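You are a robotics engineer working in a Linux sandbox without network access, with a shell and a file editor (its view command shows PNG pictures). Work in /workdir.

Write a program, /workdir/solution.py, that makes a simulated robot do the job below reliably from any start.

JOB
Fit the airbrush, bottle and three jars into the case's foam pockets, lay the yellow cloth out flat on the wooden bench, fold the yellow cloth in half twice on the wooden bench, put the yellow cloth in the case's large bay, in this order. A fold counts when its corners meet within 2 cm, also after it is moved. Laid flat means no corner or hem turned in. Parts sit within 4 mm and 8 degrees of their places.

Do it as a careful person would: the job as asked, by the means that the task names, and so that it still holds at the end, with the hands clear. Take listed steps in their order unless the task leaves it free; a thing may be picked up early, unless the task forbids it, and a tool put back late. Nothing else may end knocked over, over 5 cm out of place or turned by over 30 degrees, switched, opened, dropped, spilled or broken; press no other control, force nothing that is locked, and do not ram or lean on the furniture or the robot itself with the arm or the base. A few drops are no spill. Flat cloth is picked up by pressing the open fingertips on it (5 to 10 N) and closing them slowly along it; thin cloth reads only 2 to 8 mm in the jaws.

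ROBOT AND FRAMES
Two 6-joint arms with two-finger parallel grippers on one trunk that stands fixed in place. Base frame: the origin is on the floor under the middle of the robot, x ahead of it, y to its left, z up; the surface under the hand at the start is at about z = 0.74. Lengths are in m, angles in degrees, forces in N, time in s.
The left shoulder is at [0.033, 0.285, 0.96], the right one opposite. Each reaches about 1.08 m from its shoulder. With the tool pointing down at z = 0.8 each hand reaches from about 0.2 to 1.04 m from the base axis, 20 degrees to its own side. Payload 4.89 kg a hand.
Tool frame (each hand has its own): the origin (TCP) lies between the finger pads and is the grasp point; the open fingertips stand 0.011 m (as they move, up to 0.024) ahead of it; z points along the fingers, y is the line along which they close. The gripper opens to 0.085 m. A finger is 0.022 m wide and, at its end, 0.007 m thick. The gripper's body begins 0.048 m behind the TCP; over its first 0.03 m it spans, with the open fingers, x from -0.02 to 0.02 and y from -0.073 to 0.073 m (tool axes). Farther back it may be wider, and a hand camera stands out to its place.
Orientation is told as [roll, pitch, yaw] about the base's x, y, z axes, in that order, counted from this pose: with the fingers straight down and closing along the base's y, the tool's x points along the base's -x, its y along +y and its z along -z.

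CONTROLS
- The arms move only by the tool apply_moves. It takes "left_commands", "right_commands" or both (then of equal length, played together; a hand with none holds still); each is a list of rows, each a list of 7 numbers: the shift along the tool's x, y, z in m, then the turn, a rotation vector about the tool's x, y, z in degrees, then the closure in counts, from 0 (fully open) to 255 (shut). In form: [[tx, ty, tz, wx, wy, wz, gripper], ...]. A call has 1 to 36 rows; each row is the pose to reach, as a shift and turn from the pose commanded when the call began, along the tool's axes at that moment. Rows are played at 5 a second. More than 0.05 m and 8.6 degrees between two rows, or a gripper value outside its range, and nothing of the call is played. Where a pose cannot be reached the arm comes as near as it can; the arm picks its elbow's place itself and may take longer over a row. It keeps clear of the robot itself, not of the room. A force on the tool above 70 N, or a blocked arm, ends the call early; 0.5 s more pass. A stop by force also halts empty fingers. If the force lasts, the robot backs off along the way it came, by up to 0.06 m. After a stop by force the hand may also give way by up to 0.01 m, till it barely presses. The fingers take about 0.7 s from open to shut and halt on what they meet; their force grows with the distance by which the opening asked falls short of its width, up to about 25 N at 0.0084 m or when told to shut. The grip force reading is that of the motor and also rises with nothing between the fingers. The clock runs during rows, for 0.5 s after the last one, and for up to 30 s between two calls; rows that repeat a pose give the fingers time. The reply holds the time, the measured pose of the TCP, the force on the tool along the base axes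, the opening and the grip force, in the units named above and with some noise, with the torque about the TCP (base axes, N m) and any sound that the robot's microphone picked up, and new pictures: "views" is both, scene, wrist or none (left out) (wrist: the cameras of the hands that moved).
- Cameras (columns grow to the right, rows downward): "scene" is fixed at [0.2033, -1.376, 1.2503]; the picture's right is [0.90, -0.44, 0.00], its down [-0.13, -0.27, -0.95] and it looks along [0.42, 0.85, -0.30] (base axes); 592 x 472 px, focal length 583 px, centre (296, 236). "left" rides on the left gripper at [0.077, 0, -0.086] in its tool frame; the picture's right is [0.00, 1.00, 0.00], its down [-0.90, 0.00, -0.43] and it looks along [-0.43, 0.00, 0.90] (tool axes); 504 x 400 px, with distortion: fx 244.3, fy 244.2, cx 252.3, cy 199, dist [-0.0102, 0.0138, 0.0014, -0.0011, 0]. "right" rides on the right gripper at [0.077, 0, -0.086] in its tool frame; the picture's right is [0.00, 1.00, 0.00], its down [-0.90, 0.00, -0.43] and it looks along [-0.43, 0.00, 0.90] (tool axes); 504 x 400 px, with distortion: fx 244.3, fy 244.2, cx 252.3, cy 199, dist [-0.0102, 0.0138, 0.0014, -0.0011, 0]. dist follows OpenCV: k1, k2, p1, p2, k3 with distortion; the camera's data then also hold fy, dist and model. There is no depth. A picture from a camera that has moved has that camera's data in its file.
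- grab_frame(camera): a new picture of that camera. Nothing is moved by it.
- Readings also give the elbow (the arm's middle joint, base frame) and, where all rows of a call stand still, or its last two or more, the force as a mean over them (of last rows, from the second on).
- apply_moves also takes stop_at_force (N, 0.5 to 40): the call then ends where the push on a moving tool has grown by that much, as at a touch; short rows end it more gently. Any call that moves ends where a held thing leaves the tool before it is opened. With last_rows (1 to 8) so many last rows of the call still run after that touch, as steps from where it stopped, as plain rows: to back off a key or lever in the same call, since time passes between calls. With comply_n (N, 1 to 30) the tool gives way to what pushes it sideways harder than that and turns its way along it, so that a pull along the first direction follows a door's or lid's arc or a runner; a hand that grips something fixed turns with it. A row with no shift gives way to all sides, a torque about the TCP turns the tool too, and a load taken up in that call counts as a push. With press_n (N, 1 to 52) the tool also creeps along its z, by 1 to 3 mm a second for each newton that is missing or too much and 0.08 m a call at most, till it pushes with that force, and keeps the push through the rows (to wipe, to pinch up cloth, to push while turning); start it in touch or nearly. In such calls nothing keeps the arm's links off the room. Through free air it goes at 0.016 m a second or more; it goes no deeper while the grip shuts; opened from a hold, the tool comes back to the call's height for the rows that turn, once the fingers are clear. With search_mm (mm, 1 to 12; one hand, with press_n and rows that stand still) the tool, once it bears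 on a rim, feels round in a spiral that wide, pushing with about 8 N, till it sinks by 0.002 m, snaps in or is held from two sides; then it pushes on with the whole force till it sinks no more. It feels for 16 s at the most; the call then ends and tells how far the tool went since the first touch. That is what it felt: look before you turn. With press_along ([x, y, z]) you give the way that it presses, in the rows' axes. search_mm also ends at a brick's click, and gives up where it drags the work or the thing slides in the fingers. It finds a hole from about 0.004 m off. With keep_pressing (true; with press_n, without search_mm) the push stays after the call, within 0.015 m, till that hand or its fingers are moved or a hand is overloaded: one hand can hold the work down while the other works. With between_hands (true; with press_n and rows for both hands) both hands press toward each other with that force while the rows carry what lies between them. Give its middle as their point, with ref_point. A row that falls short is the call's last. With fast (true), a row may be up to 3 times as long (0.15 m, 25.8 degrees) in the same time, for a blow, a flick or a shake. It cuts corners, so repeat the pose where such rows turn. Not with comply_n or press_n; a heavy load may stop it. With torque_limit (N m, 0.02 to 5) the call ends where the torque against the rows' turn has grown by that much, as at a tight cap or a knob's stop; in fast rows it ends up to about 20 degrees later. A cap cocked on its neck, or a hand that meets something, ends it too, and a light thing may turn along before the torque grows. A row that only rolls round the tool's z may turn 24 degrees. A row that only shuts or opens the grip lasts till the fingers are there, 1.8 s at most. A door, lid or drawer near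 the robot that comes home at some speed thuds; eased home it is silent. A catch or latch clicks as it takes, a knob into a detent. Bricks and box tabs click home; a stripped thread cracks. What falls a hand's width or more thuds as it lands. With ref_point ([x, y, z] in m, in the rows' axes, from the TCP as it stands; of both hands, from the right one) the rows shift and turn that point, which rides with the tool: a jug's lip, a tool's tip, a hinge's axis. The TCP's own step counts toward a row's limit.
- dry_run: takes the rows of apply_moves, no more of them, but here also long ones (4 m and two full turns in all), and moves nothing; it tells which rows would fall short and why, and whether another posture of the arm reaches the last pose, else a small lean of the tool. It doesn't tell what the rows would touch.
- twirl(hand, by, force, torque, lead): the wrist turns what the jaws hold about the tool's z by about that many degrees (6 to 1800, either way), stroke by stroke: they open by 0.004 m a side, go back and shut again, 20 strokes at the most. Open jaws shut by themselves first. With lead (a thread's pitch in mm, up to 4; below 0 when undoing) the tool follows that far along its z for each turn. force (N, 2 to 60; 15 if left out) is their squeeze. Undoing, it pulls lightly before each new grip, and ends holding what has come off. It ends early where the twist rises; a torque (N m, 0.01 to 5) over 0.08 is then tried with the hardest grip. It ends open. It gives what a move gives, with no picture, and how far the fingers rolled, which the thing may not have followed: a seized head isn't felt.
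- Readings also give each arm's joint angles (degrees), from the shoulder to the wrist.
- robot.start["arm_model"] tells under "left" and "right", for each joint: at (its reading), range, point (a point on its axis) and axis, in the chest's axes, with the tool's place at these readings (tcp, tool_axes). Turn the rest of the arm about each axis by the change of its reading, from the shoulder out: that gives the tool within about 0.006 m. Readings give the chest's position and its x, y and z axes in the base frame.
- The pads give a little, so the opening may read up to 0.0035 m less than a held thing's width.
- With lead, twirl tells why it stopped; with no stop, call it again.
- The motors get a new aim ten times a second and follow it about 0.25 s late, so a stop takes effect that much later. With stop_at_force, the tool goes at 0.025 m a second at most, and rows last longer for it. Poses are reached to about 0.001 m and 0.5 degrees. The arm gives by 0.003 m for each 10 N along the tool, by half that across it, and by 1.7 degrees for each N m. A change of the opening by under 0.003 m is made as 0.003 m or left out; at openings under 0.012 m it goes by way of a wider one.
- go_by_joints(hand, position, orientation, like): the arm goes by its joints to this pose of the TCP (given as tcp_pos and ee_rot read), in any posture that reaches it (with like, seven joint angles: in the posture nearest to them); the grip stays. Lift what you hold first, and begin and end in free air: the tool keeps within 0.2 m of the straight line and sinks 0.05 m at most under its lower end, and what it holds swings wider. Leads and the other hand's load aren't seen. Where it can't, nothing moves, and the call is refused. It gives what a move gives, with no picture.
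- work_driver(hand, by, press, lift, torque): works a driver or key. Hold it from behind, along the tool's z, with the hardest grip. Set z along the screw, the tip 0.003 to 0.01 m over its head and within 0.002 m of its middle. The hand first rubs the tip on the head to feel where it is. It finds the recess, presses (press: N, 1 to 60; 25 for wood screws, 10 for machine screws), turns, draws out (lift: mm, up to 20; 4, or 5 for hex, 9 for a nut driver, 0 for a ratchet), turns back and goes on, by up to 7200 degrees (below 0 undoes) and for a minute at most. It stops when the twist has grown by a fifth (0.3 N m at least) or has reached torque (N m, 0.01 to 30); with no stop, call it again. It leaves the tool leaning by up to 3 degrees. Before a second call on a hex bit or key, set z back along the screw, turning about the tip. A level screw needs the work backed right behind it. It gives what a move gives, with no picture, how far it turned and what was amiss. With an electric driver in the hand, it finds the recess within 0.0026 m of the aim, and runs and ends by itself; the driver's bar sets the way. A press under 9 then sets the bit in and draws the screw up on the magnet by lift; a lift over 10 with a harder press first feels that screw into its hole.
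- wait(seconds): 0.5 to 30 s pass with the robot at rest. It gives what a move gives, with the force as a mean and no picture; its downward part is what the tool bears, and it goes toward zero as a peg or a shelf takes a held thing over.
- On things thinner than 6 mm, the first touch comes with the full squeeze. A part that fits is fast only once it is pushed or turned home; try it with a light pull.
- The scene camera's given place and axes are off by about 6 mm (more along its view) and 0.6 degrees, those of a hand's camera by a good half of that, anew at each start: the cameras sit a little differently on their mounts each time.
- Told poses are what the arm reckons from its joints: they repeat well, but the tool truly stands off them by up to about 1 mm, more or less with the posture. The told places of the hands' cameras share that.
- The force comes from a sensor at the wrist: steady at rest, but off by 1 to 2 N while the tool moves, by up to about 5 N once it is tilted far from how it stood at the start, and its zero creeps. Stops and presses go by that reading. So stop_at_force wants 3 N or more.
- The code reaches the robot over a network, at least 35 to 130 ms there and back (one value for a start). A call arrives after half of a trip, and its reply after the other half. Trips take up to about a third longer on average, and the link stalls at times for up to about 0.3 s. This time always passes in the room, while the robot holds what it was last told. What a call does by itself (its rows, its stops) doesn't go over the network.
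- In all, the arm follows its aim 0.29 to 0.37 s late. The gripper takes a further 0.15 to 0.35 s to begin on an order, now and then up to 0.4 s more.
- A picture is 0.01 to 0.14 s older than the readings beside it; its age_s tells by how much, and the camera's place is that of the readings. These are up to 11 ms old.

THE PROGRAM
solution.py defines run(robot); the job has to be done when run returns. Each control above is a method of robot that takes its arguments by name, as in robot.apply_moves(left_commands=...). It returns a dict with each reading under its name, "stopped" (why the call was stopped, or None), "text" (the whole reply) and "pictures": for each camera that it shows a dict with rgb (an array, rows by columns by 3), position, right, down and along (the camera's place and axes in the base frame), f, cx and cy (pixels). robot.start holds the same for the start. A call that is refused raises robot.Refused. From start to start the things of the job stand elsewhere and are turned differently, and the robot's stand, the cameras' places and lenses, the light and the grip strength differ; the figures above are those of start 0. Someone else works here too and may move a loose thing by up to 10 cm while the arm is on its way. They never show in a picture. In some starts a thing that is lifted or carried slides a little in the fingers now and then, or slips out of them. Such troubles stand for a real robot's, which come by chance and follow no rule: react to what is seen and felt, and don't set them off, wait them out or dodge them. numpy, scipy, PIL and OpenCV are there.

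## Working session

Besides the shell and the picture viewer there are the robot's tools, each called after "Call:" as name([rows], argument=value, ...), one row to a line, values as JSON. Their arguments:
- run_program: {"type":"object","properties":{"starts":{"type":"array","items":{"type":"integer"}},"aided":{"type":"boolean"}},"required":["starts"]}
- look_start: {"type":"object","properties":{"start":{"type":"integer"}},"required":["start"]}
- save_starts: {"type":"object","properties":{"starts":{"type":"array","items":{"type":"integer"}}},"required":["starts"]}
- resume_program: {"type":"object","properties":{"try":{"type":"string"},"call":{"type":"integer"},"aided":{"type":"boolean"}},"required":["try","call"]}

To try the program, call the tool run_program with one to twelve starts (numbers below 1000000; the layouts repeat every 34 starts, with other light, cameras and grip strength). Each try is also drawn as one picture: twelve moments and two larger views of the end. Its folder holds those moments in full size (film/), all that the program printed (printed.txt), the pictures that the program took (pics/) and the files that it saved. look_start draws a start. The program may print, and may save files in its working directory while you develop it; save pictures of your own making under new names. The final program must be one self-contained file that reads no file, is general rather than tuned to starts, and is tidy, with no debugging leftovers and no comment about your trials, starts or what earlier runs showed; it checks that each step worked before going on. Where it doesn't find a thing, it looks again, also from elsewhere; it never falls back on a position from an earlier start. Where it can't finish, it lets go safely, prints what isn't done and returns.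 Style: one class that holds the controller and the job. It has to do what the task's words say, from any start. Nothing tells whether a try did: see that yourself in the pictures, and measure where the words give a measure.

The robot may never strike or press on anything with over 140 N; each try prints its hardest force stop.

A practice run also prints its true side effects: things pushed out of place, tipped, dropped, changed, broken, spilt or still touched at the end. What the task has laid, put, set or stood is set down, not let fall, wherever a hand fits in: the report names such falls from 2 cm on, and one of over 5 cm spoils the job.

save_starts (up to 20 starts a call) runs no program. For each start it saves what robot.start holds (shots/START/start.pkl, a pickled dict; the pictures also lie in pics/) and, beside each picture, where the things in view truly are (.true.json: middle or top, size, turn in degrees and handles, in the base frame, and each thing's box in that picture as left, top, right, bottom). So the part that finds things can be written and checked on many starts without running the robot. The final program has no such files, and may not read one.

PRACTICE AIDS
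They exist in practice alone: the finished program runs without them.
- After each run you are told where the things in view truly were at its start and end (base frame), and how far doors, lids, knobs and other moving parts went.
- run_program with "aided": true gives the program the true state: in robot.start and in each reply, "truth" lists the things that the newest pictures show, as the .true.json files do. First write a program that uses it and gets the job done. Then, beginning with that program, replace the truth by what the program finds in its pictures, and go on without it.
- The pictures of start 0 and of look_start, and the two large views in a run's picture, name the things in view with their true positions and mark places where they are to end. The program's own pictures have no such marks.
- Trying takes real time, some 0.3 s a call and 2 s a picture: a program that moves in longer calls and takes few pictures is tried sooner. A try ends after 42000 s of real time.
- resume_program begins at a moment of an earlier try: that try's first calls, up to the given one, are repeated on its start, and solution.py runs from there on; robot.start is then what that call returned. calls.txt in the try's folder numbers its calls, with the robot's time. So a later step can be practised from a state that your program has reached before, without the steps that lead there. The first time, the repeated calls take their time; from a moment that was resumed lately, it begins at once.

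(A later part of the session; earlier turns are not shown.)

```bash
cd /workdir && cat src/00_head.py src/05_camera.py src/06_colour.py src/10_class.py src/20_arm.py
```

```text
"""Packs an airbrush kit into its case, then spreads, folds and stows the yellow cloth."""
import itertools
from types import SimpleNamespace as Record

import cv2
import numpy as np
from scipy import ndimage, optimize
from scipy.spatial.transform import Rotation

HANDS = ("left", "right")
OTHER = {"left": "right", "right": "left"}
UP = np.array([0.0, 0.0, 1.0])
TOOL_DOWN = np.diag([-1.0, 1.0, -1.0])
FULL_OPENING = 0.0853
CAMERA_PLACE = np.array([0.077, 0.0, -0.086])
HAND_BALLS = np.array([[0.08, 0, -0.095, 0.032], [0.05, 0, -0.125, 0.03], [0, 0.045, -0.06, 0.028],
                       [0, -0.045, -0.06, 0.028], [0, 0.035, -0.01, 0.022], [0, -0.035, -0.01, 0.022],
                       [0, 0, 0.005, 0.02]])
FINGER_REACH = 0.0238

CLOTH_SIDE = 0.30


def unit(v):
    v = np.asarray(v, float)
    return v / max(np.linalg.norm(v), 1e-12)


def norm(v):
    return float(np.linalg.norm(v))


def wrap(degrees):
    return (degrees + 180.0) % 360.0 - 180.0


def turn(axis, degrees):
    return Rotation.from_rotvec(unit(axis) * degrees, degrees=True).as_matrix()


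def tool(roll=0.0, pitch=0.0, yaw=0.0):
    """Tool axes (as columns) for an orientation as the robot tells it."""
    return Rotation.from_euler("xyz", [roll, pitch, yaw], degrees=True).as_matrix() @ TOOL_DOWN


def heading(v):
    return float(np.degrees(np.arctan2(v[1], v[0])))


def toward(degrees):
    return np.array([np.cos(np.radians(degrees)), np.sin(np.radians(degrees)), 0.0])


def at_height(p, z):
    return np.array([p[0], p[1], z], float)


def angle_about(axis, a, b):
    """Angle from a to b round the axis."""
    a, b = a - axis * (a @ axis), b - axis * (b @ axis)
    return float(np.degrees(np.arctan2(axis @ np.cross(a, b), a @ b)))


def gap_between(balls, others):
    return float(np.min(np.linalg.norm(balls[:, None, :3] - others[None, :, :3], axis=2) - balls[:, 3:] - others[:, 3]))


def project(view, points):
    """Pixels of points given in the base frame."""
    q = (np.asarray(points, float) - view.origin) @ view.axes
    depth = np.maximum(q[..., 2], 1e-3)
    x, y = np.clip(q[..., 0] / depth, -3, 3), np.clip(q[..., 1] / depth, -3, 3)
    k1, k2, p1, p2, k3 = view.dist
    r2 = x * x + y * y
    gain = 1 + r2 * (k1 + r2 * (k2 + r2 * k3))
    return np.stack([view.fx * (x * gain + 2 * p1 * x * y + p2 * (r2 + 2 * x * x)) + view.cx,
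                     view.fy * (y * gain + p1 * (r2 + 2 * y * y) + 2 * p2 * x * y) + view.cy], axis=-1)


def rays(view, pixels):
    """Unit directions, in the base frame, that pixels look along."""
    pixels = np.asarray(pixels, float)
    matrix = np.array([[view.fx, 0, view.cx], [0, view.fy, view.cy], [0, 0, 1]])
    flat = cv2.undistortPoints(pixels.reshape(-1, 1, 2), matrix, view.dist).reshape(-1, 2)
    d = np.c_[flat, np.ones(len(flat))] @ view.axes.T
    return (d / np.linalg.norm(d, axis=1, keepdims=True)).reshape(pixels.shape[:-1] + (3,))


def on_plane(view, pixels, z):
    d = rays(view, pixels)
    return view.origin + d * ((z - view.origin[2]) / np.minimum(d[..., 2:], -1e-3))


def meet(origins, directions):
    """The point nearest to several rays, and its mean distance from them."""
    across = [np.eye(3) - np.outer(d, d) for d in directions]
    point = np.linalg.lstsq(np.vstack(across), np.concatenate([a @ o for a, o in zip(across, origins)]), rcond=None)[0]
    return point, float(np.mean([norm(a @ (point - o)) for a, o in zip(across, origins)]))


def as_view(picture):
    axes = np.column_stack([picture["right"], picture["down"], picture["along"]])
    return Record(rgb=np.ascontiguousarray(picture["rgb"]), origin=np.array(picture["position"], float),
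                  axes=Rotation.from_matrix(axes).as_matrix(), fx=picture["f"], fy=picture.get("fy", picture["f"]),
                  cx=picture["cx"], cy=picture["cy"], dist=np.array(picture.get("dist", np.zeros(5)), float))


def add_colours(view):
    """Gives a view its brightness and its red and blue tints, the tints counted from those of the wood."""
    soft = cv2.GaussianBlur(view.rgb.astype(np.float32), (0, 0), 0.8) + 2
    light = soft[..., 1]
    red, blue = np.log(soft[..., 0] / light), np.log(soft[..., 2] / light)
    woody = (light > 60) & (blue < -0.19) & (blue > -0.6) & (red > 0.02) & (red < 0.32)
    wood = [np.median(c[woody]) for c in (red, blue, light)] if woody.sum() > 5000 else (0.15, -0.32, 120.0)
    view.red, view.blue, view.light = red - wood[0], blue - wood[1], light / wood[2]
    return view


def disc(radius):
    return cv2.getStructuringElement(cv2.MORPH_ELLIPSE, (2 * radius + 1, 2 * radius + 1))


def opened(mask, radius):
    return cv2.morphologyEx(mask.astype(np.uint8), cv2.MORPH_OPEN, disc(radius)) > 0


def closed(mask, radius):
    return cv2.morphologyEx(mask.astype(np.uint8), cv2.MORPH_CLOSE, disc(radius)) > 0


def grown(mask, radius):
    return cv2.dilate(mask.astype(np.uint8), disc(radius)) > 0


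def patches(mask, least):
    """The mask's connected patches of at least so many pixels, the largest first."""
    count, labels, stats, _ = cv2.connectedComponentsWithStats(mask.astype(np.uint8))
    order = sorted(range(1, count), key=lambda k: -stats[k, cv2.CC_STAT_AREA])
    return [labels == k for k in order if stats[k, cv2.CC_STAT_AREA] >= least]


def sample(image, pixels, outside=0.0):
    """The image's values at pixel positions of any shape."""
    pixels = np.asarray(pixels)
    return ndimage.map_coordinates(np.asarray(image, np.float32), [pixels[..., 1], pixels[..., 0]], order=1, cval=outside)


def yellow(view):
    """Mask of the yellow cloth."""
    hue = (view.red > -0.2) & (view.red < 0.1 - 0.2 * view.blue) & (view.red < 0.26)
    sure = opened(hue & (view.blue < -0.45) & (view.light > 0.25), 2)
    likely = opened(hue & (view.blue < -0.24) & (view.light > 0.06), 1)
    mask = np.zeros_like(likely)
    for patch in patches(likely, 40):
        if (patch & sure).sum() > 0.1 * patch.sum():
            mask |= patch
    return ndimage.binary_fill_holes(closed(mask, 3))


class Job:
    """The robot's controller and the job that it does."""

    def __init__(self, robot):
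        self.robot = robot
        self.reading = dict(robot.start)
        self.closure = {hand: 0 for hand in HANDS}
        self.mount = {hand: np.zeros(6) for hand in HANDS}
        self.top = 0.74
        self.bench = None
        self.arms = {}
        for hand in HANDS:
            self.measure_arm(hand)

    # ------------------------------------------------------------------ arm geometry

    def measure_arm(self, hand):
        model = self.robot.start["arm_model"][hand]
        chest = np.array(self.robot.start["chest position"])
        real = [0, 1, 3, 4, 5, 6]
        point = np.array(model["point"])[real] + chest
        axis = np.array(model["axis"])[real]
        tcp, axes = np.array(model["tcp"]) + chest, np.array(model["tool_axes"]).T
        across = unit(axis[1] * [1, 1, 0])
        ahead = np.cross(across, UP)
        in_plane = lambda v: np.hypot(v @ ahead, v[2])
        arm = Record(base=point[0], side=float((point[4] - point[0]) @ across),
                     upper=in_plane(point[2] - point[1]), fore=in_plane(point[3] - point[2]),
                     wrist=abs((point[5] - point[4]) @ axis[4]), hand=float((tcp - point[4]) @ axes[:, 2]),
                     limits=np.array(model["range"])[real], zero=np.zeros(6),
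                     sign=np.sign([axis[0][2], 1, 1, axis[3] @ across, axis[4] @ ahead, axis[5] @ axes[:, 2]]))
        self.arms[hand] = arm
        arm.zero = np.array(model["at"])[real] - self.posture(hand, tcp, axes, wrapped=False).joints

    def posture(self, hand, p, R, wrapped=True):
        """Elbow-up joint angles and link ends for a tool pose; None where it is out of reach."""
        arm = self.arms[hand]
        z = R[:, 2]
        centre = p - arm.hand * z
        span = norm((centre - arm.base)[:2])
        if span < abs(arm.side) + 0.08:
            return None
        swing = heading(centre - arm.base) - np.degrees(np.arcsin(arm.side / span))
        ahead, across = toward(swing), toward(swing + 90)
        link = unit(np.cross(z, across))
        wrist = centre - arm.wrist * link - arm.side * across
        out, rise = (wrist - arm.base) @ ahead, wrist[2] - arm.base[2]
        cos_bend = (out ** 2 + rise ** 2 - arm.upper ** 2 - arm.fore ** 2) / (2 * arm.upper * arm.fore)
        if abs(cos_bend) > 1:
            return None
        bend = np.arccos(cos_bend)
        lift = np.arctan2(rise, out) + np.arctan2(arm.fore * np.sin(bend), arm.upper + arm.fore * cos_bend)
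        elbow = arm.base + arm.upper * (np.cos(lift) * ahead + np.sin(lift) * UP)
        dip = angle_about(across, ahead, link) + np.degrees(lift - bend)
        joints = arm.zero + arm.sign * [swing, -np.degrees(lift), np.degrees(bend), dip,
                                        angle_about(link, np.cross(across, link), z),
                                        angle_about(z, link, -R[:, 0])]
        if wrapped:
            middle = arm.limits.mean(axis=1)
            joints = middle + wrap(joints - middle)
        return Record(joints=joints, elbow=elbow, wrist=wrist, knuckle=centre - arm.wrist * link, centre=centre,
                      across=across, link=link)

    def outline(self, hand, p, R, margin=4.0):
        """The arm at a pose as balls (x, y, z, radius), from the shoulder out; None where the pose is awkward."""
        arm, q = self.arms[hand], self.posture(hand, p, R)
        if q is None or np.any(q.joints < arm.limits[:, 0] + margin) or np.any(q.joints > arm.limits[:, 1] - margin):
            return None
        if q.joints[2] < 2 + 3 * margin or abs(q.joints[4] - 90) > 72:
            return None
        side, z = arm.side * q.across, R[:, 2]
        links = [(arm.base + side, q.elbow + side, 0.06, 5), (q.elbow, q.wrist, 0.055, 7),
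                 (q.wrist, q.knuckle, 0.05, 3), (q.knuckle - 0.015 * q.link, q.centre, 0.048, 3),
                 (q.centre - 0.015 * z, p - 0.09 * z, 0.047, 5)]
        balls = [np.c_[np.linspace(a, b, count), np.full(count, radius)] for a, b, radius, count in links]
        return np.vstack(balls + [np.c_[p + HAND_BALLS[:, :3] @ R.T, HAND_BALLS[:, 3]]])

    def room(self, hand, p, R, margin=4.0):
        """Clearance of the arm from the bench top, the walls and the robot's own stand; -1 if out of reach."""
        balls = self.outline(hand, p, R, margin)
        if balls is None:
            return -1.0
        x, y, z, radius = balls[8:-3].T
        gaps = [z - self.top, np.maximum(x - 0.15, z - 0.9), self.bench.left - y, self.bench.far - x]
        upper_arm, wrist = balls[:4], balls[15:]
        return float(min(np.min(np.array(gaps) - radius), gap_between(upper_arm, wrist)))

    def apart(self, poses):
        """Clearance between the two arms; a hand that isn't named stays where it is."""
        balls = [self.outline(hand, *poses.get(hand, self.pose(hand)), margin=-2.0) for hand in HANDS]
        return -1.0 if balls[0] is None or balls[1] is None else gap_between(*balls)

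    def leeway(self, rows):
        """The least clearance of any kind along planned rows."""
        total = len(next(iter(rows.values())))
        least = 1.0
        for k in sorted({*range(1, total, 2), total - 1}):
            poses = {hand: rows[hand][k] for hand in rows}
            least = min(least, self.apart(poses), *(self.room(hand, *poses[hand], margin=1.0) for hand in poses))
            if least <= -1:
                break
        return least
```

```bash
cd /workdir && cat src/30_motion.py src/70_air.py src/dev.py
```

```text
    # ------------------------------------------------------------------ motion

    def pose(self, hand):
        return np.array(self.reading[hand + "_tcp_pos"], float), tool(*self.reading[hand + "_ee_rot"])

    def opening(self, hand):
        return float(self.reading[hand + "_gripper_width"])

    def force(self, hand):
        return np.array(self.reading[hand + "_ft_force"], float)

    def between(self, hand, start, end):
        """The straight way from one pose to another, rolling the wrist the way that its range allows."""
        (p0, R0), (p1, R1) = start, end
        local = R0.T @ R1
        axis = np.cross(UP, local[:, 2])
        swing = unit(axis) * np.degrees(np.arctan2(norm(axis), local[2, 2]))
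        twist = heading((Rotation.from_rotvec(-swing, degrees=True).as_matrix() @ local)[:, 0])
        place = lambda t, roll: (p0 + t * (p1 - p0),
                                 R0 @ Rotation.from_rotvec(t * swing, degrees=True).as_matrix() @ turn(UP, t * roll))
        postures = [self.posture(hand, *place(t, twist)) for t in np.linspace(0, 1, 9)]
        rolls = np.array([q.joints[5] for q in postures if q is not None])
        if len(rolls) > 1:
            extra = (rolls[-1] - rolls[0]) - wrap(np.diff(rolls)).sum()
            twist += 360.0 * round(extra / 360.0) * self.arms[hand].sign[5]
        return (lambda t: place(t, twist)), norm(p1 - p0), norm(swing), abs(twist)

    def plan(self, targets, speed, turn_speed=38.0):
        """Poses, row by row, that take the hands through their waypoints together, easing in and out."""
        legs = {}
        for hand, points in targets.items():
            points = [self.pose(hand)] + list(points)
            legs[hand] = [self.between(hand, a, b) for a, b in zip(points, points[1:])]
        count = max(len(leg) for leg in legs.values())
        lasts = [max(max(leg[k][1] / speed, np.hypot(leg[k][2], leg[k][3]) / turn_speed, 1e-4)
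                     for leg in legs.values() if k < len(leg)) for k in range(count)]
        ends = np.concatenate([[0], np.cumsum(lasts)])
        steps = int(np.ceil(ends[-1] * 5))
        pace = np.array([0.5] + [1.0] * (steps - 1) + [0.5, 0.15]) if steps > 1 else np.array([0.8, 0.2])
        rows = {hand: [] for hand in targets}
        for moment in np.cumsum(pace) / pace.sum() * ends[-1]:
            k = int(min(np.searchsorted(ends, moment, side="right") - 1, count - 1))
            for hand, leg in legs.items():
                rows[hand].append(leg[k][0](min((moment - ends[k]) / lasts[k], 1.0)) if k < len(leg) else leg[-1][0](1.0))
        return rows

    def play(self, poses, closures=None, **options):
        """Plays rows of absolute poses; True where all of them were played."""
        total = len(next(iter(poses.values())))
        calls = int(np.ceil(total / 36))
        origin = {hand: self.pose(hand) for hand in poses}
        for chunk in np.array_split(np.arange(total), calls):
            commands = {}
            for hand, rows in poses.items():
                p0, R0 = origin[hand]
                grips = (closures or {}).get(hand) or [self.closure[hand]] * total
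                commands[hand + "_commands"] = [
                    [*map(float, R0.T @ (rows[k][0] - p0)),
                     *map(float, Rotation.from_matrix(R0.T @ rows[k][1]).as_rotvec(degrees=True)), int(grips[k])]
                    for k in chunk]
                origin[hand] = rows[chunk[-1]]
                self.closure[hand] = int(grips[chunk[-1]])
            reply = self.robot.apply_moves(**commands, **options)
            self.reading.update(reply)
            if reply["stopped"] or "out of reach" in reply["text"]:
                return False
        return True

    def move(self, targets, speed=0.22, opening=None, turn_speed=38.0, **options):
        """Takes each hand in targets through its list of poses; the jaws go to the opening on the way."""
        if opening is not None:
            for hand in targets:
                self.closure[hand] = self.counts(opening)
        return self.play(self.plan(targets, speed, turn_speed), **options)

    def hurry(self, targets, **options):
        """A brisk move, for empty hands in free air."""
        return self.move(targets, speed=0.38, turn_speed=70.0, fast=True, **options)

    def go(self, hand, p=None, R=None, **options):
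        here, axes = self.pose(hand)
        return self.move({hand: [(here if p is None else np.asarray(p, float), axes if R is None else R)]}, **options)

    def shift(self, hands, by, **options):
        return self.move({hand: [(self.pose(hand)[0] + by, self.pose(hand)[1])] for hand in hands}, **options)

    @staticmethod
    def counts(opening):
        return int(round(np.clip(255 * (1 - opening / FULL_OPENING), 0, 255)))

    def jaws(self, hands, opening, rows=1, **options):
        """Takes the jaws to an opening, over so many rows."""
        closures = {hand: [round(c) for c in np.linspace(self.closure[hand], self.counts(opening), rows + 1)[1:]]
                    for hand in hands}
        return self.play({hand: [self.pose(hand)] * rows for hand in hands}, closures, **options)

    def rest(self, seconds=0.5):
        self.reading.update(self.robot.wait(seconds=seconds))

    def look(self, camera):
        """A new picture, with the camera's place corrected by what is known of its mount."""
        self.reading_extra = self.robot.grab_frame(camera=camera)
        view = add_colours(as_view(self.reading_extra["pictures"][camera]))
        view.camera = camera
        return view

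    # ------------------------------------------------------------------ the cloth in the air

    def hand_axes(self, hand):
        """Tool down with the camera turned away from the other hand: how two hands hold the cloth between them."""
        return tool(yaw=-90 if hand == "left" else 90)

    def facing(self, hand, point):
        """The heading in which a hand best comes at something that hangs at the point."""
        return float(np.clip(heading(point - self.arms[hand].base) * 1.1, -50, 50))

    def hang_place(self, holder):
        """A place high over free bench where the holder can spin the cloth."""
        base = self.arms[holder].base
        for y in self.lane + np.sign(base[1]) * np.arange(0, 0.3, 0.01):
            for x in self.bench.near + np.arange(0.16, 0.09, -0.02):
                place = np.array([max(x, 0.46), y, self.top + 0.49])
                if self.room(holder, place, tool(), margin=5.0) > 0:
                    return place
        raise RuntimeError("no room to hang the cloth")

    def side_view(self, hand, place):
        """Pose from which a hand sees all of the cloth that hangs from the place."""
        course = self.facing(hand, place)
        for distance, pitch, swing in itertools.product((0.30, 0.27), (-62, -50), (0, 15, 30, 45)):
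            aim = course + np.sign(course) * swing
            R = tool(0, pitch, aim)
            p = place - 0.27 * UP - distance * toward(aim) - R @ CAMERA_PLACE
            if self.room(hand, p, R) > 0.02:
                return p, R
        raise RuntimeError("no view of the hanging cloth")

    def hanging_shape(self, holder):
        """Spins the hanging cloth before the other hand's camera; gives its hull as points in the holder's axes."""
        step = 0.004
        grid = np.mgrid[-0.14:0.14:step, -0.14:0.14:step, 0.14:0.46:step].reshape(3, -1).T
        way = -np.sign(self.posture(holder, *self.pose(holder)).joints[5] * self.arms[holder].sign[5]) or 1.0
        for k in range(4):
            p, R = self.pose(holder)
            if k:
                self.go(holder, p, R @ turn(UP, 45 * way), turn_speed=42)
                p, R = self.pose(holder)
            view = self.look(OTHER[holder])
            grid = grid[sample(grown(yellow(view), 1), project(view, p + grid @ R.T)) > 0.5]
        return grid

    @staticmethod
    def hold_on(shape, rim):
        """Where to take the hanging shape (holder's axes, z downward): at its lowest tip or its widest rim point.

        Gives the grasp point, the level direction from which to come, and the opening."""
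        length = np.percentile(shape[:, 2], 99.9)
        if rim:
            band = shape[(shape[:, 2] > length - 0.135) & (shape[:, 2] < length - 0.045)]
            middle = band[:, :2].mean(axis=0)
            spread = np.linalg.norm(band[:, :2] - middle, axis=1) + 0.25 * band[:, 2]
            point = band[np.argsort(spread)[-6:]].mean(axis=0)
            outward = heading(point[:2] - middle)
            choices = [(outward + d, point - 0.016 * UP - 0.014 * toward(outward + d), 0.3 * abs(d)) for d in range(-45, 46, 15)]
        else:
            point = shape[shape[:, 2] > length - 0.025].mean(axis=0)
            choices = [(d, at_height(point, length - 0.024) - 0.004 * toward(d), 0.0) for d in range(0, 360, 15)]
        best = None
        for (course, point, cost), opening in itertools.product(choices, (0.045, 0.06, 0.08)):
            back, side, down = ((shape - point) @ np.column_stack([toward(course), toward(course + 90), UP])).T
            level = down > -0.014 - 0.36 * np.maximum(back, -0.02)
            fingers = level & (back > -0.024) & (np.abs(side) > opening / 2 - 0.008) & (np.abs(side) < opening / 2 + 0.02)
            palm = (back > 0.04) & (down > -0.03 - 0.36 * back) & (np.abs(side) < 0.07)
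            held = level & (np.abs(back) < 0.024) & (np.abs(side) < opening / 2)
            cost += fingers.sum() + palm.sum() + 300 * opening + (3000 * side[held].std() if held.any() else 1e4)
            if best is None or cost < best[0]:
                best = (cost, point, toward(course), opening)
        return best[1:]

    def take_in_air(self, holder, point, outward, opening):
        """The free hand takes the hanging cloth at a point given in the holder's axes."""
        hand = OTHER[holder]
        p, R = self.pose(holder)
        best = None
        for offset, pitch in itertools.product((0, -12, 12, -24, 24), (-70, -60)):
            course = self.facing(hand, p) + offset
            spun = tool(yaw=course + 180 - heading(TOOL_DOWN @ outward))
            place = p + max(0.0, self.top + 0.145 - (p + spun @ point)[2]) * UP
            target, axes = place + spun @ point, tool(0, pitch, course)
            before = target - 0.085 * toward(course)
            gap = min(self.room(holder, place, spun, margin=2.0), self.room(hand, target, axes), self.room(hand, before, axes))
            score = min(gap, 0.03) - 1e-4 * (abs(offset) + pitch)
            if best is None or score > best[0]:
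                best = (score, place, spun, target, before, axes)
        _, place, spun, target, before, axes = best
        self.closure[hand] = self.counts(opening)
        self.move({holder: [(place, spun)], hand: [(before - 0.03 * axes[:, 2], axes)]}, turn_speed=42)
        self.rest()
        self.look(hand)
        self.move({hand: [(before, axes), (target, axes)]}, speed=0.12)
        self.jaws([hand], 0.0, rows=2)
        self.look(hand)

    def level_hands(self, low, span, middle, course=90.0):
        """Raises the hand that holds the lower end until both are level, so far apart along the course."""
        high = OTHER[low]
        along = toward(course) * (1 if low == "left" else -1)
        start = {hand: self.pose(hand) for hand in HANDS}
        length = norm(start[low][0] - start[high][0])
        end = {hand: (middle + along * span / 2 * (1 if hand == low else -1), turn(UP, course - 90) @ self.hand_axes(hand))
               for hand in HANDS}
        ways = {hand: self.between(hand, start[hand], end[hand])[0] for hand in HANDS}
        targets = {hand: [] for hand in HANDS}
        for t in (0.25, 0.5, 0.75, 1.0):
            p, R = ways[high](t)
            line = unit((start[low][0] - start[high][0]) / length * np.cos(t * np.pi / 2) + along * np.sin(t * np.pi / 2))
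            targets[high].append((p, R))
            targets[low].append((p + line * (length + t * (span - length) - 0.02 * np.sin(t * np.pi)), ways[low](t)[1]))
        return self.move(targets, speed=0.2, turn_speed=42)



import pickle, time, sys
LOG = open('dev.txt', 'w', buffering=1)
def say(*a): print(*a, file=LOG)
np.set_printoptions(precision=3, suppress=True, linewidth=200)
class Dev(Job):
    def __init__(s, robot):
        s.log = []; s.t0 = time.time()
        super().__init__(robot)
        s.T = robot.start.get('truth')
    def look(s, camera, tag=''):
        v = super().look(camera)
        s.T = s.reading_extra.get('truth', s.T)
        s.log.append(dict(cam=camera, tag=tag, pic=s.reading_extra['pictures'][camera], truth=s.reading_extra.get('truth'),
                          reading={k: x for k, x in s.reading.items() if k not in ('pictures', 'text', 'arm_model', 'truth')}))
        return v
    def play(s, poses, closures=None, **o):
        lee = s.leeway(poses) if s.bench else 0
        ok = super().play(poses, closures, **o)
        r = s.reading
        say('   [%.0f/%.0f]' % (r['clock'], time.time() - s.t0), ' | '.join(f"{h[0]} {r[h+'_tcp_pos']} {r[h+'_ee_rot']} w={r[h+'_gripper_width']} F={r[h+'_ft_force']}" for h in poses), 'lee %.3f' % lee, (r['stopped'] or '')[:70],
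              *[l[:150] for l in r['text'].split('\n') if 'out of reach' in l or 'sound' in l or 'heard' in l])
        return ok
    def true(s, name):
        return [o for o in s.T if o['name'] == name]
    def cloth(s, cam='scene', tag=''):
        s.look(cam, tag); c = s.true('yellow cloth')[0]
        say('CLOTH', tag, {k: c[k] for k in c if k not in ('name', 'box', 'corners')})
        return np.array(c['own_corners'])
    def save(s):
        pickle.dump(s.log, open('log.pkl', 'wb'))


def run(robot):
    j = Dev(robot)
    try:
        experiment(j)
    finally:
        j.save()
```

```bash
cd /workdir && cat exp/common.py exp/c3.py tools/build.py tools/lib.py tools/fake.py
```

```text
def which_start(j):
    import os
    return int(os.getcwd().split('start')[-1].split('_')[0])
def setup(j):
    b=j.true('wooden bench')[0]['top']; cs=j.true('airbrush case')[0]; bd=j.true('airbrush board')[0]
    ext=lambda o: abs(np.sin(np.radians(o['yaw'])))*o['size'][0]/2+abs(np.cos(np.radians(o['yaw'])))*o['size'][1]/2
    lo,hi=cs['centre'][1]+ext(cs),bd['centre'][1]-ext(bd)
    j.bench=Record(near=b[0]-.395,far=b[0]+.395,left=b[1]+.595,right=b[1]-.595); j.lane=(lo+hi)/2
    say('corridor',lo,hi,j.bench)
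def grip_axes(j,h,p,closing,pref=None):
    pref=(np.array([-.3,1,0]) if h=='left' else np.array([-.3,-1,0])) if pref is None else pref
    best=None
    for yaw in (heading(closing)-90,heading(closing)+90):
        R=tool(0,0,yaw)
        if j.room(h,at_height(p,.77),R)<0: continue
        if best is None or R[:,0]@pref>best[:,0]@pref: best=R
    return best
PARK={'left':(np.array([.45,.40,1.0]),tool(0,0,-45)),'right':(np.array([.45,-.35,1.0]),tool(0,0,45))}
def overhead(j,x,y,z=1.14,tag=''):
    h='left' if y>-.02 else 'right'
    R=tool(0,0,0); t={h:[(np.array([x-.09,y,z])-R@CAMERA_PLACE,R)],OTHER[h]:[PARK[OTHER[h]]]}
    j.hurry(t,opening=.085); return j.cloth(h,tag)
def lay(j,mid,course,span,L,low=.769):
    "hands level; held line ends at mid, dragging outward"
    out=toward(course-90); al=toward(course)
    pose=lambda d,z:{h:(at_height(mid+out*d+al*s*span/2,z),turn(UP,course-90)@j.hand_axes(h)) for h,s in(('left',1),('right',-1))}
    ws=[pose(-L-.06,.764+L+.03),pose(-L-.03,.764+L),pose(-.03,.785),pose(0,low)]
    ok=j.move({h:[ws[0][h]] for h in HANDS}) and j.move({h:[w[h] for w in ws[1:]] for h in HANDS},speed=.15)
    j.jaws(HANDS,0.035,rows=2)
    j.move({h:[(j.pose(h)[0]+.1*UP,j.pose(h)[1])] for h in HANDS})
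    return ok
def open_in_air(j):
    mid=np.array(j.true('yellow cloth')[0]['centre'])
    A,B='right','left'
    R=tool(0,0,90)
    j.hurry({A:[(at_height(mid,.9),R)],B:[PARK[B]]},opening=.05)
    j.go(A,at_height(mid,.778),R,speed=.12); j.jaws([A],0,rows=2)
    H=j.hang_place(A)
    j.move({A:[(at_height(mid,1.0),R),(H,tool(yaw=70))],B:[PARK[B],j.side_view(B,H)]}); j.closure[B]=0; j.rest()
    j.cloth(B,'hang1'); S=j.hanging_shape(A); say('length',np.percentile(S[:,2],99.9),len(S),'w',j.opening(A))
    hold=j.hold_on(S,False); say('hold',hold); j.take_in_air(A,*hold); j.cloth('scene','took tip'); say('w',j.opening(B))
    d=norm(j.pose(A)[0]-j.pose(B)[0]); H=j.hang_place(B); span=max(d-.03,.19)
    j.level_hands(B,span,H-[0,span/2-.04,.02])
    j.jaws([A],.085,rows=2)
    A,B=B,A
    j.move({A:[j.pose(A),(H,tool(yaw=-70))],B:[(j.pose(B)[0]+[0,-.06,0],j.pose(B)[1]),j.side_view(B,H)]}); j.rest()
    j.cloth(B,'hang2'); S=j.hanging_shape(A); say('length',np.percentile(S[:,2],99.9),len(S),'w',j.opening(A))
    hold=j.hold_on(S,True); say('hold',hold); j.take_in_air(A,*hold); j.cloth('scene','took rim'); say('w',j.opening(B))
    d=norm(j.pose(A)[0]-j.pose(B)[0]); say('span',d)
    j.level_hands(B,d-.005,np.array([H[0],j.lane,1.12])); j.cloth('scene','level')
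    lay(j,np.array([j.bench.near+.33,j.lane+.02,0]),90,d-.005,.26)
exec(open('/workdir/exp/common.py').read())
def spot(c,a,b,V):
    d=unit(a+b)
    return [(c+.02*a+.036*b,b,.055),(c+.02*a+.015*b,b,.06),(c+.02*d,d,.06),(c+.045*d,np.cross(UP,d),.055),(c+.02*a+.015*b,b,.06),(c+.02*a+.03*b,b,.08)][V]
def pinch(j,spots,n=7):
    P={h:(p,grip_axes(j,h,p,c)) for h,(p,c,w,V,b) in spots.items()}
    if any(R is None for p,R in P.values()) or j.apart({h:(at_height(p,.8),R) for h,(p,R) in P.items()})<.01: raise RuntimeError('cannot pinch')
    for h in spots: j.closure[h]=j.counts(spots[h][2])
    j.hurry({h:[(at_height(p,.83),R)] for h,(p,R) in P.items()})
    j.move({h:[(at_height(p,.768 if spots[h][2]<.07 else .762),R)] for h,(p,R) in P.items()},speed=.12)
    N=8; rows={h:[(j.pose(h)[0]+(spots[h][4]*spots[h][2]/2*max(k-1,0)/N if spots[h][3]==4 else 0),j.pose(h)[1]) for k in range(N+2)] for h in P}
    j.play(rows,{h:[j.closure[h]]*2+[round(c) for c in np.linspace(j.closure[h],255,N+1)[1:]] for h in P},press_n=n)
    w0={h:j.opening(h) for h in P}
    j.shift(list(P),[0,0,.05],speed=.1)
    C=j.cloth('left','pinched'); j.look('right','pinched')
    return P,w0,C
def experiment(j):
    s=which_start(j); setup(j); open_in_air(j)
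    for rnd in range(4):
        C=overhead(j,j.bench.near+.2,j.lane,tag='laid')
        print('open',j.true('yellow cloth')[0]['lies_open'],end=' ')
        good=[(i,(i+t)%4) for i in range(4) for t in(1,-1) if norm(C[i]-C[(i+t)%4])>.25 and C[i,1]-C[(i+t)%4,1]>.1]
        if not good: return
        e=min(good,key=lambda e:C[e[0],0]+C[e[1],0]); mid=np.array(j.true('yellow cloth')[0]['centre'])
        a=unit((C[e[1]]-C[e[0]])*[1,1,0]); b=np.cross(UP,a); b*=np.sign(b@(mid-C[e[0]]))
        V=(s+rnd)%6; n=(6,10)[(s//6+rnd//2)%2]
        P,w0,C2=pinch(j,{'left':(*spot(C[e[0]],a,b,V),V,b),'right':(*spot(C[e[1]],-a,b,V),V,b)},n)
        for h,k in zip(HANDS,e): say('PINCH V',V,'n',n,h,'w',w0[h],j.opening(h),'corner in tool',(C2[k]-j.pose(h)[0])@np.column_stack([a*(1 if h=='left' else -1),b,UP]))
        if min(j.opening(h) for h in HANDS)<.0005:
            j.shift(HANDS,[0,0,-.04]); j.jaws(HANDS,.035,rows=2); j.shift(HANDS,[0,0,.08]); continue
        d=norm(j.pose('left')[0]-j.pose('right')[0]); x=j.bench.near+.12
        j.move({h:[(j.pose(h)[0]+.1*UP,j.pose(h)[1]),(np.array([x,j.lane+sg*(d-.01)/2,1.1]),j.hand_axes(h))] for h,sg in(('left',1),('right',-1))})
        j.play({'left':[j.pose('left')]*3},press_n=3,press_along=[1,0,0]); d2=norm(j.pose('left')[0]-j.pose('right')[0]); say('stretch',d,d2); j.cloth('scene','stretched')
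        lay(j,np.array([j.bench.near+.33,j.lane,0]),90,min(d2-.002,.29),.27)
    overhead(j,j.bench.near+.2,j.lane,tag='laid'); print('open',j.true('yellow cloth')[0]['lies_open'])
"""build.py [experiment]: joins src into solution.py"""
import glob,sys
def source(): return ''.join(open(f).read() for f in sorted(glob.glob('/workdir/src/[0-9]*.py')))
if __name__=='__main__':
    s=source()
    if len(sys.argv)>1: s+=open('/workdir/src/dev.py').read()+open(f'/workdir/exp/{sys.argv[1]}.py').read()
    else: s+='\ndef run(robot):\n    Job(robot).run()\n'
    compile(s,'solution.py','exec'); open('/workdir/solution.py','w').write(s)
import pickle,json,sys,glob,os
sys.path.insert(0,'/workdir/tools')
from mont import mont
import build
exec(build.source())
def log(run): return pickle.load(open(glob.glob(f'/workdir/runs/{run}/log.pkl')[0],'rb'))
def bgr(v,sc=1):
    im=np.ascontiguousarray(v.rgb[...,::-1]); return im if sc==1 else cv2.resize(im,None,fx=sc,fy=sc,interpolation=cv2.INTER_AREA if sc<1 else cv2.INTER_CUBIC)
def true(e,name): return [o for o in (e['truth'] or []) if o['name']==name]
def corners_on(e,sc=1):
    v=as_view(e['pic']); im=bgr(v,sc); c=true(e,'yellow cloth')
    if c:
        for k,p in enumerate(project(v,c[0]['own_corners'])*sc):
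            cv2.circle(im,tuple(map(int,p)),4,(0,0,255),1); cv2.putText(im,str(k),(int(p[0])+5,int(p[1])),0,.4,(255,0,0),1)
    return im
"""Runs solution.py against a kinematic stand-in (no physics) to catch slips in the code."""
import pickle,json,sys,os,numpy as np
from scipy.spatial.transform import Rotation as Ro
class Fake:
    class Refused(Exception): pass
    def __init__(s,n,pics=None):
        s.start=pickle.load(open(f'/workdir/shots/{n}/start.pkl','rb')); s.start['truth']=json.load(open(f'/workdir/shots/{n}/pics/000_scene.true.json'))['things']
        s.r={k:v for k,v in s.start.items() if k not in('pictures','arm_model')}; s.r['text']=''; s.r['stopped']=None
    def apply_moves(s,left_commands=None,right_commands=None,fast=False,**k):
        D=np.diag([-1.,1,-1])
        for h,c in(('left',left_commands),('right',right_commands)):
            if c is None: continue
            a=np.array([[0]*7]+c); m=3 if fast else 1
            assert len(c)<=36 and np.linalg.norm(np.diff(a[:,:3],axis=0),axis=1).max()<=.05*m,('step',np.linalg.norm(np.diff(a[:,:3],axis=0),axis=1).max())
            rs=Ro.from_rotvec(a[:,3:6],degrees=True); t=np.degrees((rs[:-1].inv()*rs[1:]).magnitude()).max(); assert t<=8.6*m,('turn',t)
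            R=Ro.from_euler('xyz',s.r[h+'_ee_rot'],degrees=True).as_matrix()@D
            s.r[h+'_tcp_pos']=(s.r[h+'_tcp_pos']+R@a[-1,:3]).round(4).tolist()
            s.r[h+'_ee_rot']=Ro.from_matrix(R@rs[-1].as_matrix()@D).as_euler('xyz',degrees=True).round(1).tolist()
            s.r[h+'_gripper_width']=round(max(.0853*(1-a[-1,6]/255),.002),4); n=len(c)
        s.r['clock']+=n*.2+.6
        return dict(s.r)
    def wait(s,seconds): s.r['clock']+=seconds; return dict(s.r)
    def grab_frame(s,camera): return dict(pictures=s.start['pictures'],truth=s.start['truth'],text='',stopped=None)
```

View /workdir/start0/pics/000_scene.png

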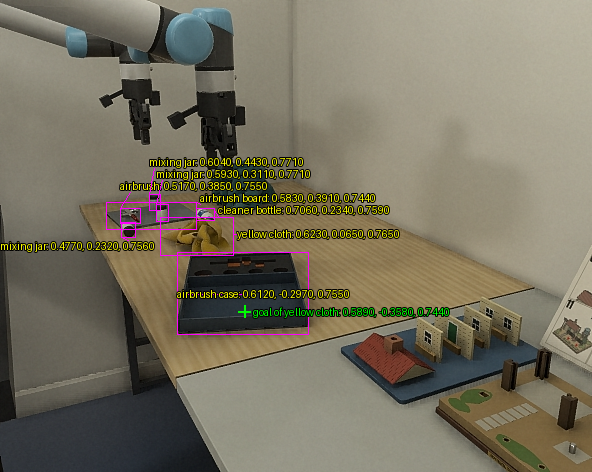

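Call:
run_program(starts=[5,12,16,18,14,20,1,8], aided=true)

```text
start 5: the program crashed; ended at 55 s after 32 calls; force stops 0; side effects: none; picture: runs/006_start5/film.png
truly, at the start (base frame, m): airbrush case middle [0.651, -0.158, 0.755], turned -155.0 degrees; airbrush middle [0.623, 0.487, 0.755], turned -106.0 degrees; mixing jar middle [0.73, 0.52, 0.771], turned -71.0 degrees; mixing jar middle [0.778, 0.377, 0.771], turned -39.0 degrees; mixing jar middle [0.779, 0.495, 0.771], turned -106.0 degrees; cleaner bottle middle [0.681, 0.399, 0.79], turned 8.0 degrees; yellow cloth middle [0.69, 0.136, 0.768], its own corners [[0.652, 0.119, 0.744], [0.746, 0.044, 0.741], [0.685, 0.218, 0.761], [0.664, 0.264, 0.741]], 20% lying open; wooden bench top [0.845, 0.145, 0.74], turned -90.0 degrees; case's large bay top [0.679, -0.218, 0.744], turned -155.0 degrees; airbrush board middle [0.686, 0.469, 0.744], turned -106.0 degrees
truly, at the end (base frame, m): airbrush case middle [0.651, -0.158, 0.755], turned -155.0 degrees; airbrush middle [0.623, 0.487, 0.755], turned -106.0 degrees; mixing jar middle [0.73, 0.52, 0.771], turned -71.0 degrees; mixing jar middle [0.778, 0.377, 0.771], turned -39.0 degrees; mixing jar middle [0.779, 0.495, 0.771], turned -106.0 degrees; cleaner bottle middle [0.681, 0.399, 0.79], turned 8.0 degrees; yellow cloth middle [0.61, 0.047, 0.765], its own corners [[0.646, 0.072, 0.741], [0.569, -0.075, 0.785], [0.715, 0.122, 0.741], [0.624, 0.178, 0.741]], 23% lying open; wooden bench top [0.845, 0.145, 0.74], turned -90.0 degrees; case's large bay top [0.679, -0.218, 0.744], turned -155.0 degrees
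Traceback (most recent call last):
  File "solution.py", line 520, in run
    experiment(j)
    ~~~~~~~~~~^^^
  File "solution.py", line 542, in experiment
    s=which_start(j); setup(j); open_in_air(j)
                                ~~~~~~~~~~~^^^
  File "<string>", line 47, in open_in_air
IndexError: index -1 is out of bounds for axis 0 with size 0

start 12: the program ran to its end; ended at 200 s after 103 calls; force stops 0; side effects: none; picture: runs/006_start12/film.png
truly, at the start (base frame, m): airbrush case middle [0.681, -0.431, 0.755], turned -158.0 degrees; airbrush middle [0.538, 0.312, 0.755], turned -79.0 degrees; mixing jar middle [0.636, 0.482, 0.756], turned -173.0 degrees; mixing jar middle [0.573, 0.471, 0.756], turned -171.0 degrees; mixing jar middle [0.735, 0.217, 0.763], turned 26.0 degrees; cleaner bottle middle [0.702, 0.351, 0.79], turned -102.0 degrees; yellow cloth middle [0.691, 0.009, 0.765], its own corners [[0.661, -0.017, 0.744], [0.746, -0.104, 0.741], [0.694, 0.101, 0.775], [0.652, 0.119, 0.741]], 21% lying open; wooden bench top [0.845, -0.005, 0.74], turned -90.0 degrees; case's large bay top [0.705, -0.492, 0.744], turned -158.0 degrees; airbrush board middle [0.603, 0.325, 0.744], turned -79.0 degrees
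truly, at the end (base frame, m): airbrush case middle [0.681, -0.431, 0.755], turned -158.0 degrees; airbrush middle [0.538, 0.312, 0.755], turned -79.0 degrees; mixing jar middle [0.573, 0.471, 0.756], turned -171.0 degrees; mixing jar middle [0.735, 0.217, 0.763], turned 26.0 degrees; cleaner bottle middle [0.702, 0.351, 0.79], turned -102.0 degrees; yellow cloth middle [0.678, 0.014, 0.746], its own corners [[0.805, -0.144, 0.755], [0.808, 0.151, 0.741], [0.576, 0.092, 0.741], [0.494, -0.106, 0.741]], 68% lying open; wooden bench top [0.845, -0.005, 0.74], turned -90.0 degrees; case's large bay top [0.705, -0.492, 0.744], turned -158.0 degrees
open 0.23 open 0.23 open 0.41 open 0.63 open 0.68

start 16: the program crashed; ended at 46 s after 32 calls; force stops 0; side effects: none; picture: runs/006_start16/film.png
truly, at the start (base frame, m): airbrush case middle [0.602, -0.236, 0.755], turned 177.0 degrees; airbrush middle [0.569, 0.385, 0.755], turned -89.0 degrees; mixing jar middle [0.632, 0.474, 0.771], turned 79.0 degrees; mixing jar middle [0.528, 0.534, 0.756], turned -3.0 degrees; mixing jar middle [0.801, 0.385, 0.756], turned -92.0 degrees; cleaner bottle middle [0.749, 0.331, 0.79], turned -88.0 degrees; yellow cloth middle [0.71, 0.031, 0.764], its own corners [[0.684, 0.049, 0.741], [0.747, -0.045, 0.75], [0.77, 0.105, 0.779], [0.711, 0.147, 0.741]], 21% lying open; wooden bench top [0.845, 0.045, 0.74], turned -90.0 degrees; case's large bay top [0.598, -0.302, 0.744], turned 177.0 degrees; airbrush board middle [0.634, 0.387, 0.744], turned -89.0 degrees
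truly, at the end (base frame, m): airbrush case middle [0.602, -0.236, 0.755], turned 177.0 degrees; airbrush middle [0.569, 0.385, 0.755], turned -89.0 degrees; mixing jar middle [0.632, 0.474, 0.771], turned 79.0 degrees; mixing jar middle [0.528, 0.534, 0.756], turned -3.0 degrees; mixing jar middle [0.801, 0.385, 0.756], turned -92.0 degrees; cleaner bottle middle [0.749, 0.331, 0.79], turned -88.0 degrees; yellow cloth middle [0.615, -0.108, 0.774], its own corners [[0.57, -0.082, 0.779], [0.575, -0.259, 0.75], [0.724, -0.025, 0.782], [0.657, -0.027, 0.741]], 27% lying open; wooden bench top [0.845, 0.045, 0.74], turned -90.0 degrees; case's large bay top [0.598, -0.302, 0.744], turned 177.0 degrees
Traceback (most recent call last):
  File "solution.py", line 520, in run
    experiment(j)
    ~~~~~~~~~~^^^
  File "solution.py", line 542, in experiment
    s=which_start(j); setup(j); open_in_air(j)
                                ~~~~~~~~~~~^^^
  File "<string>", line 47, in open_in_air
IndexError: index -1 is out of bounds for axis 0 with size 0

start 18: the program ran to its end; ended at 137 s after 77 calls; force stops 0; side effects: none; picture: runs/006_start18/film.png
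truly, at the start (base frame, m): airbrush case middle [0.619, -0.172, 0.755], turned -172.0 degrees; airbrush middle [0.528, 0.446, 0.755], turned -66.0 degrees; mixing jar middle [0.611, 0.467, 0.771], turned -44.0 degrees; mixing jar middle [0.69, 0.508, 0.771], turned -143.0 degrees; mixing jar middle [0.592, 0.564, 0.771], turned 2.0 degrees; cleaner bottle middle [0.699, 0.422, 0.79], turned 12.0 degrees; yellow cloth middle [0.684, 0.16, 0.763], its own corners [[0.663, 0.143, 0.741], [0.71, 0.026, 0.76], [0.729, 0.264, 0.764], [0.687, 0.293, 0.741]], 24% lying open; wooden bench top [0.795, 0.145, 0.74], turned -90.0 degrees; case's large bay top [0.627, -0.237, 0.744], turned -172.0 degrees; airbrush board middle [0.588, 0.474, 0.744], turned -66.0 degrees
truly, at the end (base frame, m): airbrush case middle [0.619, -0.176, 0.755], turned -173.0 degrees; airbrush middle [0.528, 0.446, 0.755], turned -66.0 degrees; mixing jar middle [0.611, 0.467, 0.771], turned -44.0 degrees; mixing jar middle [0.69, 0.508, 0.771], turned -143.0 degrees; mixing jar middle [0.592, 0.564, 0.771], turned 2.0 degrees; cleaner bottle middle [0.699, 0.422, 0.79], turned 12.0 degrees; yellow cloth middle [0.61, 0.186, 0.746], its own corners [[0.733, 0.299, 0.787], [0.734, 0.058, 0.757], [0.426, 0.051, 0.741], [0.492, 0.239, 0.741]], 68% lying open; wooden bench top [0.795, 0.145, 0.74], turned -90.0 degrees; case's large bay top [0.626, -0.241, 0.744], turned -173.0 degrees; airbrush board middle [0.588, 0.474, 0.744], turned -66.0 degrees; hut roof middle [0.718, -0.595, 0.772], turned -90.0 degrees
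open 0.41 open 0.4 open 0.68

start 14: the program crashed; ended at 45 s after 32 calls; force stops 0; side effects: none; picture: runs/006_start14/film.png
truly, at the start (base frame, m): airbrush case middle [0.566, -0.315, 0.755], turned -161.0 degrees; airbrush middle [0.423, 0.318, 0.754], turned -34.0 degrees; mixing jar middle [0.581, 0.361, 0.771], turned -29.0 degrees; mixing jar middle [0.559, 0.23, 0.771], turned 147.0 degrees; mixing jar middle [0.647, 0.455, 0.756], turned -179.0 degrees; cleaner bottle middle [0.736, 0.34, 0.76], turned 91.0 degrees; yellow cloth middle [0.544, -0.05, 0.763], its own corners [[0.528, -0.049, 0.743], [0.602, -0.099, 0.751], [0.53, 0.028, 0.775], [0.496, 0.053, 0.741]], 19% lying open; wooden bench top [0.745, -0.005, 0.74], turned -90.0 degrees; case's large bay top [0.588, -0.378, 0.744], turned -161.0 degrees; airbrush board middle [0.548, 0.319, 0.744], turned -93.0 degrees; teal club t-shirt middle [0.847, 0.382, 0.784], its own corners (two of the hem, then the upper outer ends) [[0.753, 0.374, 0.744], [0.858, 0.402, 0.742], [0.766, 0.254, 0.752], [0.778, 0.442, 0.741]], the middle of its top edge [0.957, 0.351, 0.744], 12% lying open
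truly, at the end (base frame, m): airbrush case middle [0.566, -0.315, 0.755], turned -161.0 degrees; airbrush middle [0.423, 0.318, 0.754], turned -34.0 degrees; mixing jar middle [0.581, 0.361, 0.771], turned -29.0 degrees; mixing jar middle [0.559, 0.23, 0.771], turned 147.0 degrees; mixing jar middle [0.647, 0.455, 0.756], turned -179.0 degrees; cleaner bottle middle [0.736, 0.34, 0.76], turned 91.0 degrees; yellow cloth middle [0.519, -0.145, 0.765], its own corners [[0.434, -0.127, 0.741], [0.495, -0.312, 0.771], [0.577, -0.033, 0.748], [0.497, -0.081, 0.741]], 33% lying open; wooden bench top [0.745, -0.005, 0.74], turned -90.0 degrees; case's large bay top [0.588, -0.378, 0.744], turned -161.0 degrees
Traceback (most recent call last):
  File "solution.py", line 520, in run
    experiment(j)
    ~~~~~~~~~~^^^
  File "solution.py", line 542, in experiment
    s=which_start(j); setup(j); open_in_air(j)
                                ~~~~~~~~~~~^^^
  File "<string>", line 47, in open_in_air
IndexError: index -1 is out of bounds for axis 0 with size 0

start 20: the program ran to its end; ended at 153 s after 62 calls; force stops 1, the hardest at 141 N; side effects: none; picture: runs/006_start20/film.png
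truly, at the start (base frame, m): airbrush case middle [0.621, -0.295, 0.755], turned -167.0 degrees; airbrush middle [0.544, 0.386, 0.754], turned -10.0 degrees; mixing jar middle [0.66, 0.261, 0.771], turned -173.0 degrees; mixing jar middle [0.752, 0.314, 0.771], turned -132.0 degrees; mixing jar middle [0.809, 0.468, 0.756], turned 172.0 degrees; cleaner bottle middle [0.729, 0.237, 0.79], turned 142.0 degrees; yellow cloth middle [0.716, 0.014, 0.767], its own corners [[0.708, 0.014, 0.741], [0.773, -0.093, 0.746], [0.705, 0.083, 0.794], [0.685, 0.145, 0.741]], 20% lying open; wooden bench top [0.845, -0.005, 0.74], turned -90.0 degrees; case's large bay top [0.636, -0.359, 0.744], turned -167.0 degrees; airbrush board middle [0.666, 0.339, 0.744], turned -94.0 degrees; teal club t-shirt middle [0.947, 0.382, 0.784], its own corners (two of the hem, then the upper outer ends) [[0.853, 0.374, 0.743], [0.958, 0.401, 0.742], [0.866, 0.254, 0.752], [0.878, 0.442, 0.741]], the middle of its top edge [1.057, 0.351, 0.744], 12% lying open
truly, at the end (base frame, m): airbrush case middle [0.632, -0.268, 0.755], turned -165.0 degrees; airbrush middle [0.544, 0.386, 0.754], turned -9.0 degrees; mixing jar middle [0.669, 0.276, 0.771], turned -150.0 degrees; mixing jar middle [0.752, 0.314, 0.771], turned -133.0 degrees; mixing jar middle [0.809, 0.468, 0.756], turned 172.0 degrees; cleaner bottle middle [0.807, 0.285, 0.782], turned 81.0 degrees; yellow cloth middle [0.601, 0.205, 0.757], its own corners [[0.548, 0.255, 0.749], [0.566, 0.149, 0.741], [0.498, 0.163, 0.75], [0.766, 0.205, 0.754]], 40% lying open; wooden bench top [0.845, -0.005, 0.74], turned -90.0 degrees; case's large bay top [0.649, -0.331, 0.744], turned -165.0 degrees; airbrush board middle [0.665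, 0.34, 0.744], turned -94.0 degrees
open 0.52 open 0.4

start 1: the program crashed; ended at 49 s after 32 calls; force stops 0; side effects: none; picture: runs/006_start1/film.png
truly, at the start (base frame, m): airbrush case middle [0.598, -0.149, 0.755], turned 5.0 degrees; airbrush middle [0.443, 0.42, 0.755], turned -79.0 degrees; mixing jar middle [0.46, 0.577, 0.756], turned 11.0 degrees; mixing jar middle [0.559, 0.584, 0.756], turned -167.0 degrees; mixing jar middle [0.579, 0.497, 0.771], turned -79.0 degrees; cleaner bottle middle [0.531, 0.353, 0.79], turned 48.0 degrees; yellow cloth middle [0.624, 0.199, 0.766], its own corners [[0.605, 0.173, 0.745], [0.681, 0.086, 0.742], [0.578, 0.276, 0.772], [0.572, 0.309, 0.741]], 20% lying open; wooden bench top [0.745, 0.095, 0.74], turned -90.0 degrees; case's large bay top [0.592, -0.084, 0.744], turned 5.0 degrees; airbrush board middle [0.507, 0.432, 0.744], turned -79.0 degrees
truly, at the end (base frame, m): airbrush case middle [0.598, -0.149, 0.755], turned 5.0 degrees; airbrush middle [0.443, 0.42, 0.755], turned -79.0 degrees; mixing jar middle [0.46, 0.577, 0.756], turned 11.0 degrees; mixing jar middle [0.559, 0.584, 0.756], turned -167.0 degrees; mixing jar middle [0.579, 0.497, 0.771], turned -79.0 degrees; cleaner bottle middle [0.531, 0.353, 0.79], turned 48.0 degrees; yellow cloth middle [0.51, 0.023, 0.76], its own corners [[0.381, 0.022, 0.742], [0.552, -0.124, 0.756], [0.539, 0.16, 0.756], [0.478, 0.081, 0.744]], 29% lying open; wooden bench top [0.745, 0.095, 0.74], turned -90.0 degrees; case's large bay top [0.592, -0.084, 0.744], turned 5.0 degrees
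Traceback (most recent call last):
  File "solution.py", line 520, in run
    experiment(j)
    ~~~~~~~~~~^^^
  File "solution.py", line 542, in experiment
    s=which_start(j); setup(j); open_in_air(j)
                                ~~~~~~~~~~~^^^
  File "<string>", line 47, in open_in_air
IndexError: index -1 is out of bounds for axis 0 with size 0

start 8: the program crashed; ended at 50 s after 32 calls; force stops 0; side effects: none; picture: runs/006_start8/film.png
truly, at the start (base frame, m): airbrush case middle [0.465, -0.162, 0.755], turned 11.0 degrees; airbrush middle [0.329, 0.317, 0.753], turned -41.0 degrees; mixing jar middle [0.533, 0.529, 0.756], turned 179.0 degrees; mixing jar middle [0.442, 0.455, 0.771], turned -5.0 degrees; mixing jar middle [0.541, 0.237, 0.756], turned -176.0 degrees; cleaner bottle middle [0.56, 0.375, 0.79], turned 152.0 degrees; yellow cloth middle [0.478, 0.113, 0.765], its own corners [[0.434, 0.112, 0.741], [0.518, 0.043, 0.753], [0.49, 0.21, 0.772], [0.464, 0.224, 0.741]], 17% lying open; wooden bench top [0.645, 0.045, 0.74], turned -90.0 degrees; case's large bay top [0.453, -0.097, 0.744], turned 11.0 degrees; airbrush board middle [0.452, 0.379, 0.744], turned -87.0 degrees; teal club t-shirt middle [0.747, 0.432, 0.784], its own corners (two of the hem, then the upper outer ends) [[0.653, 0.424, 0.743], [0.758, 0.452, 0.742], [0.666, 0.304, 0.752], [0.678, 0.492, 0.741]], the middle of its top edge [0.857, 0.401, 0.744], 12% lying open
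truly, at the end (base frame, m): airbrush case middle [0.465, -0.162, 0.755], turned 11.0 degrees; airbrush middle [0.329, 0.317, 0.753], turned -41.0 degrees; mixing jar middle [0.533, 0.529, 0.756], turned 179.0 degrees; mixing jar middle [0.442, 0.455, 0.771], turned -5.0 degrees; mixing jar middle [0.542, 0.237, 0.756], turned -176.0 degrees; cleaner bottle middle [0.56, 0.375, 0.79], turned 152.0 degrees; yellow cloth middle [0.472, -0.002, 0.762], its own corners [[0.35, 0.028, 0.748], [0.413, -0.157, 0.745], [0.581, -0.004, 0.741], [0.372, 0.056, 0.746]], 37% lying open; wooden bench top [0.645, 0.045, 0.74], turned -90.0 degrees; case's large bay top [0.453, -0.097, 0.744], turned 11.0 degrees
Traceback (most recent call last):
  File "solution.py", line 520, in run
    experiment(j)
    ~~~~~~~~~~^^^
  File "solution.py", line 542, in experiment
    s=which_start(j); setup(j); open_in_air(j)
                                ~~~~~~~~~~~^^^
  File "<string>", line 47, in open_in_air
IndexError: index -1 is out of bounds for axis 0 with size 0
```

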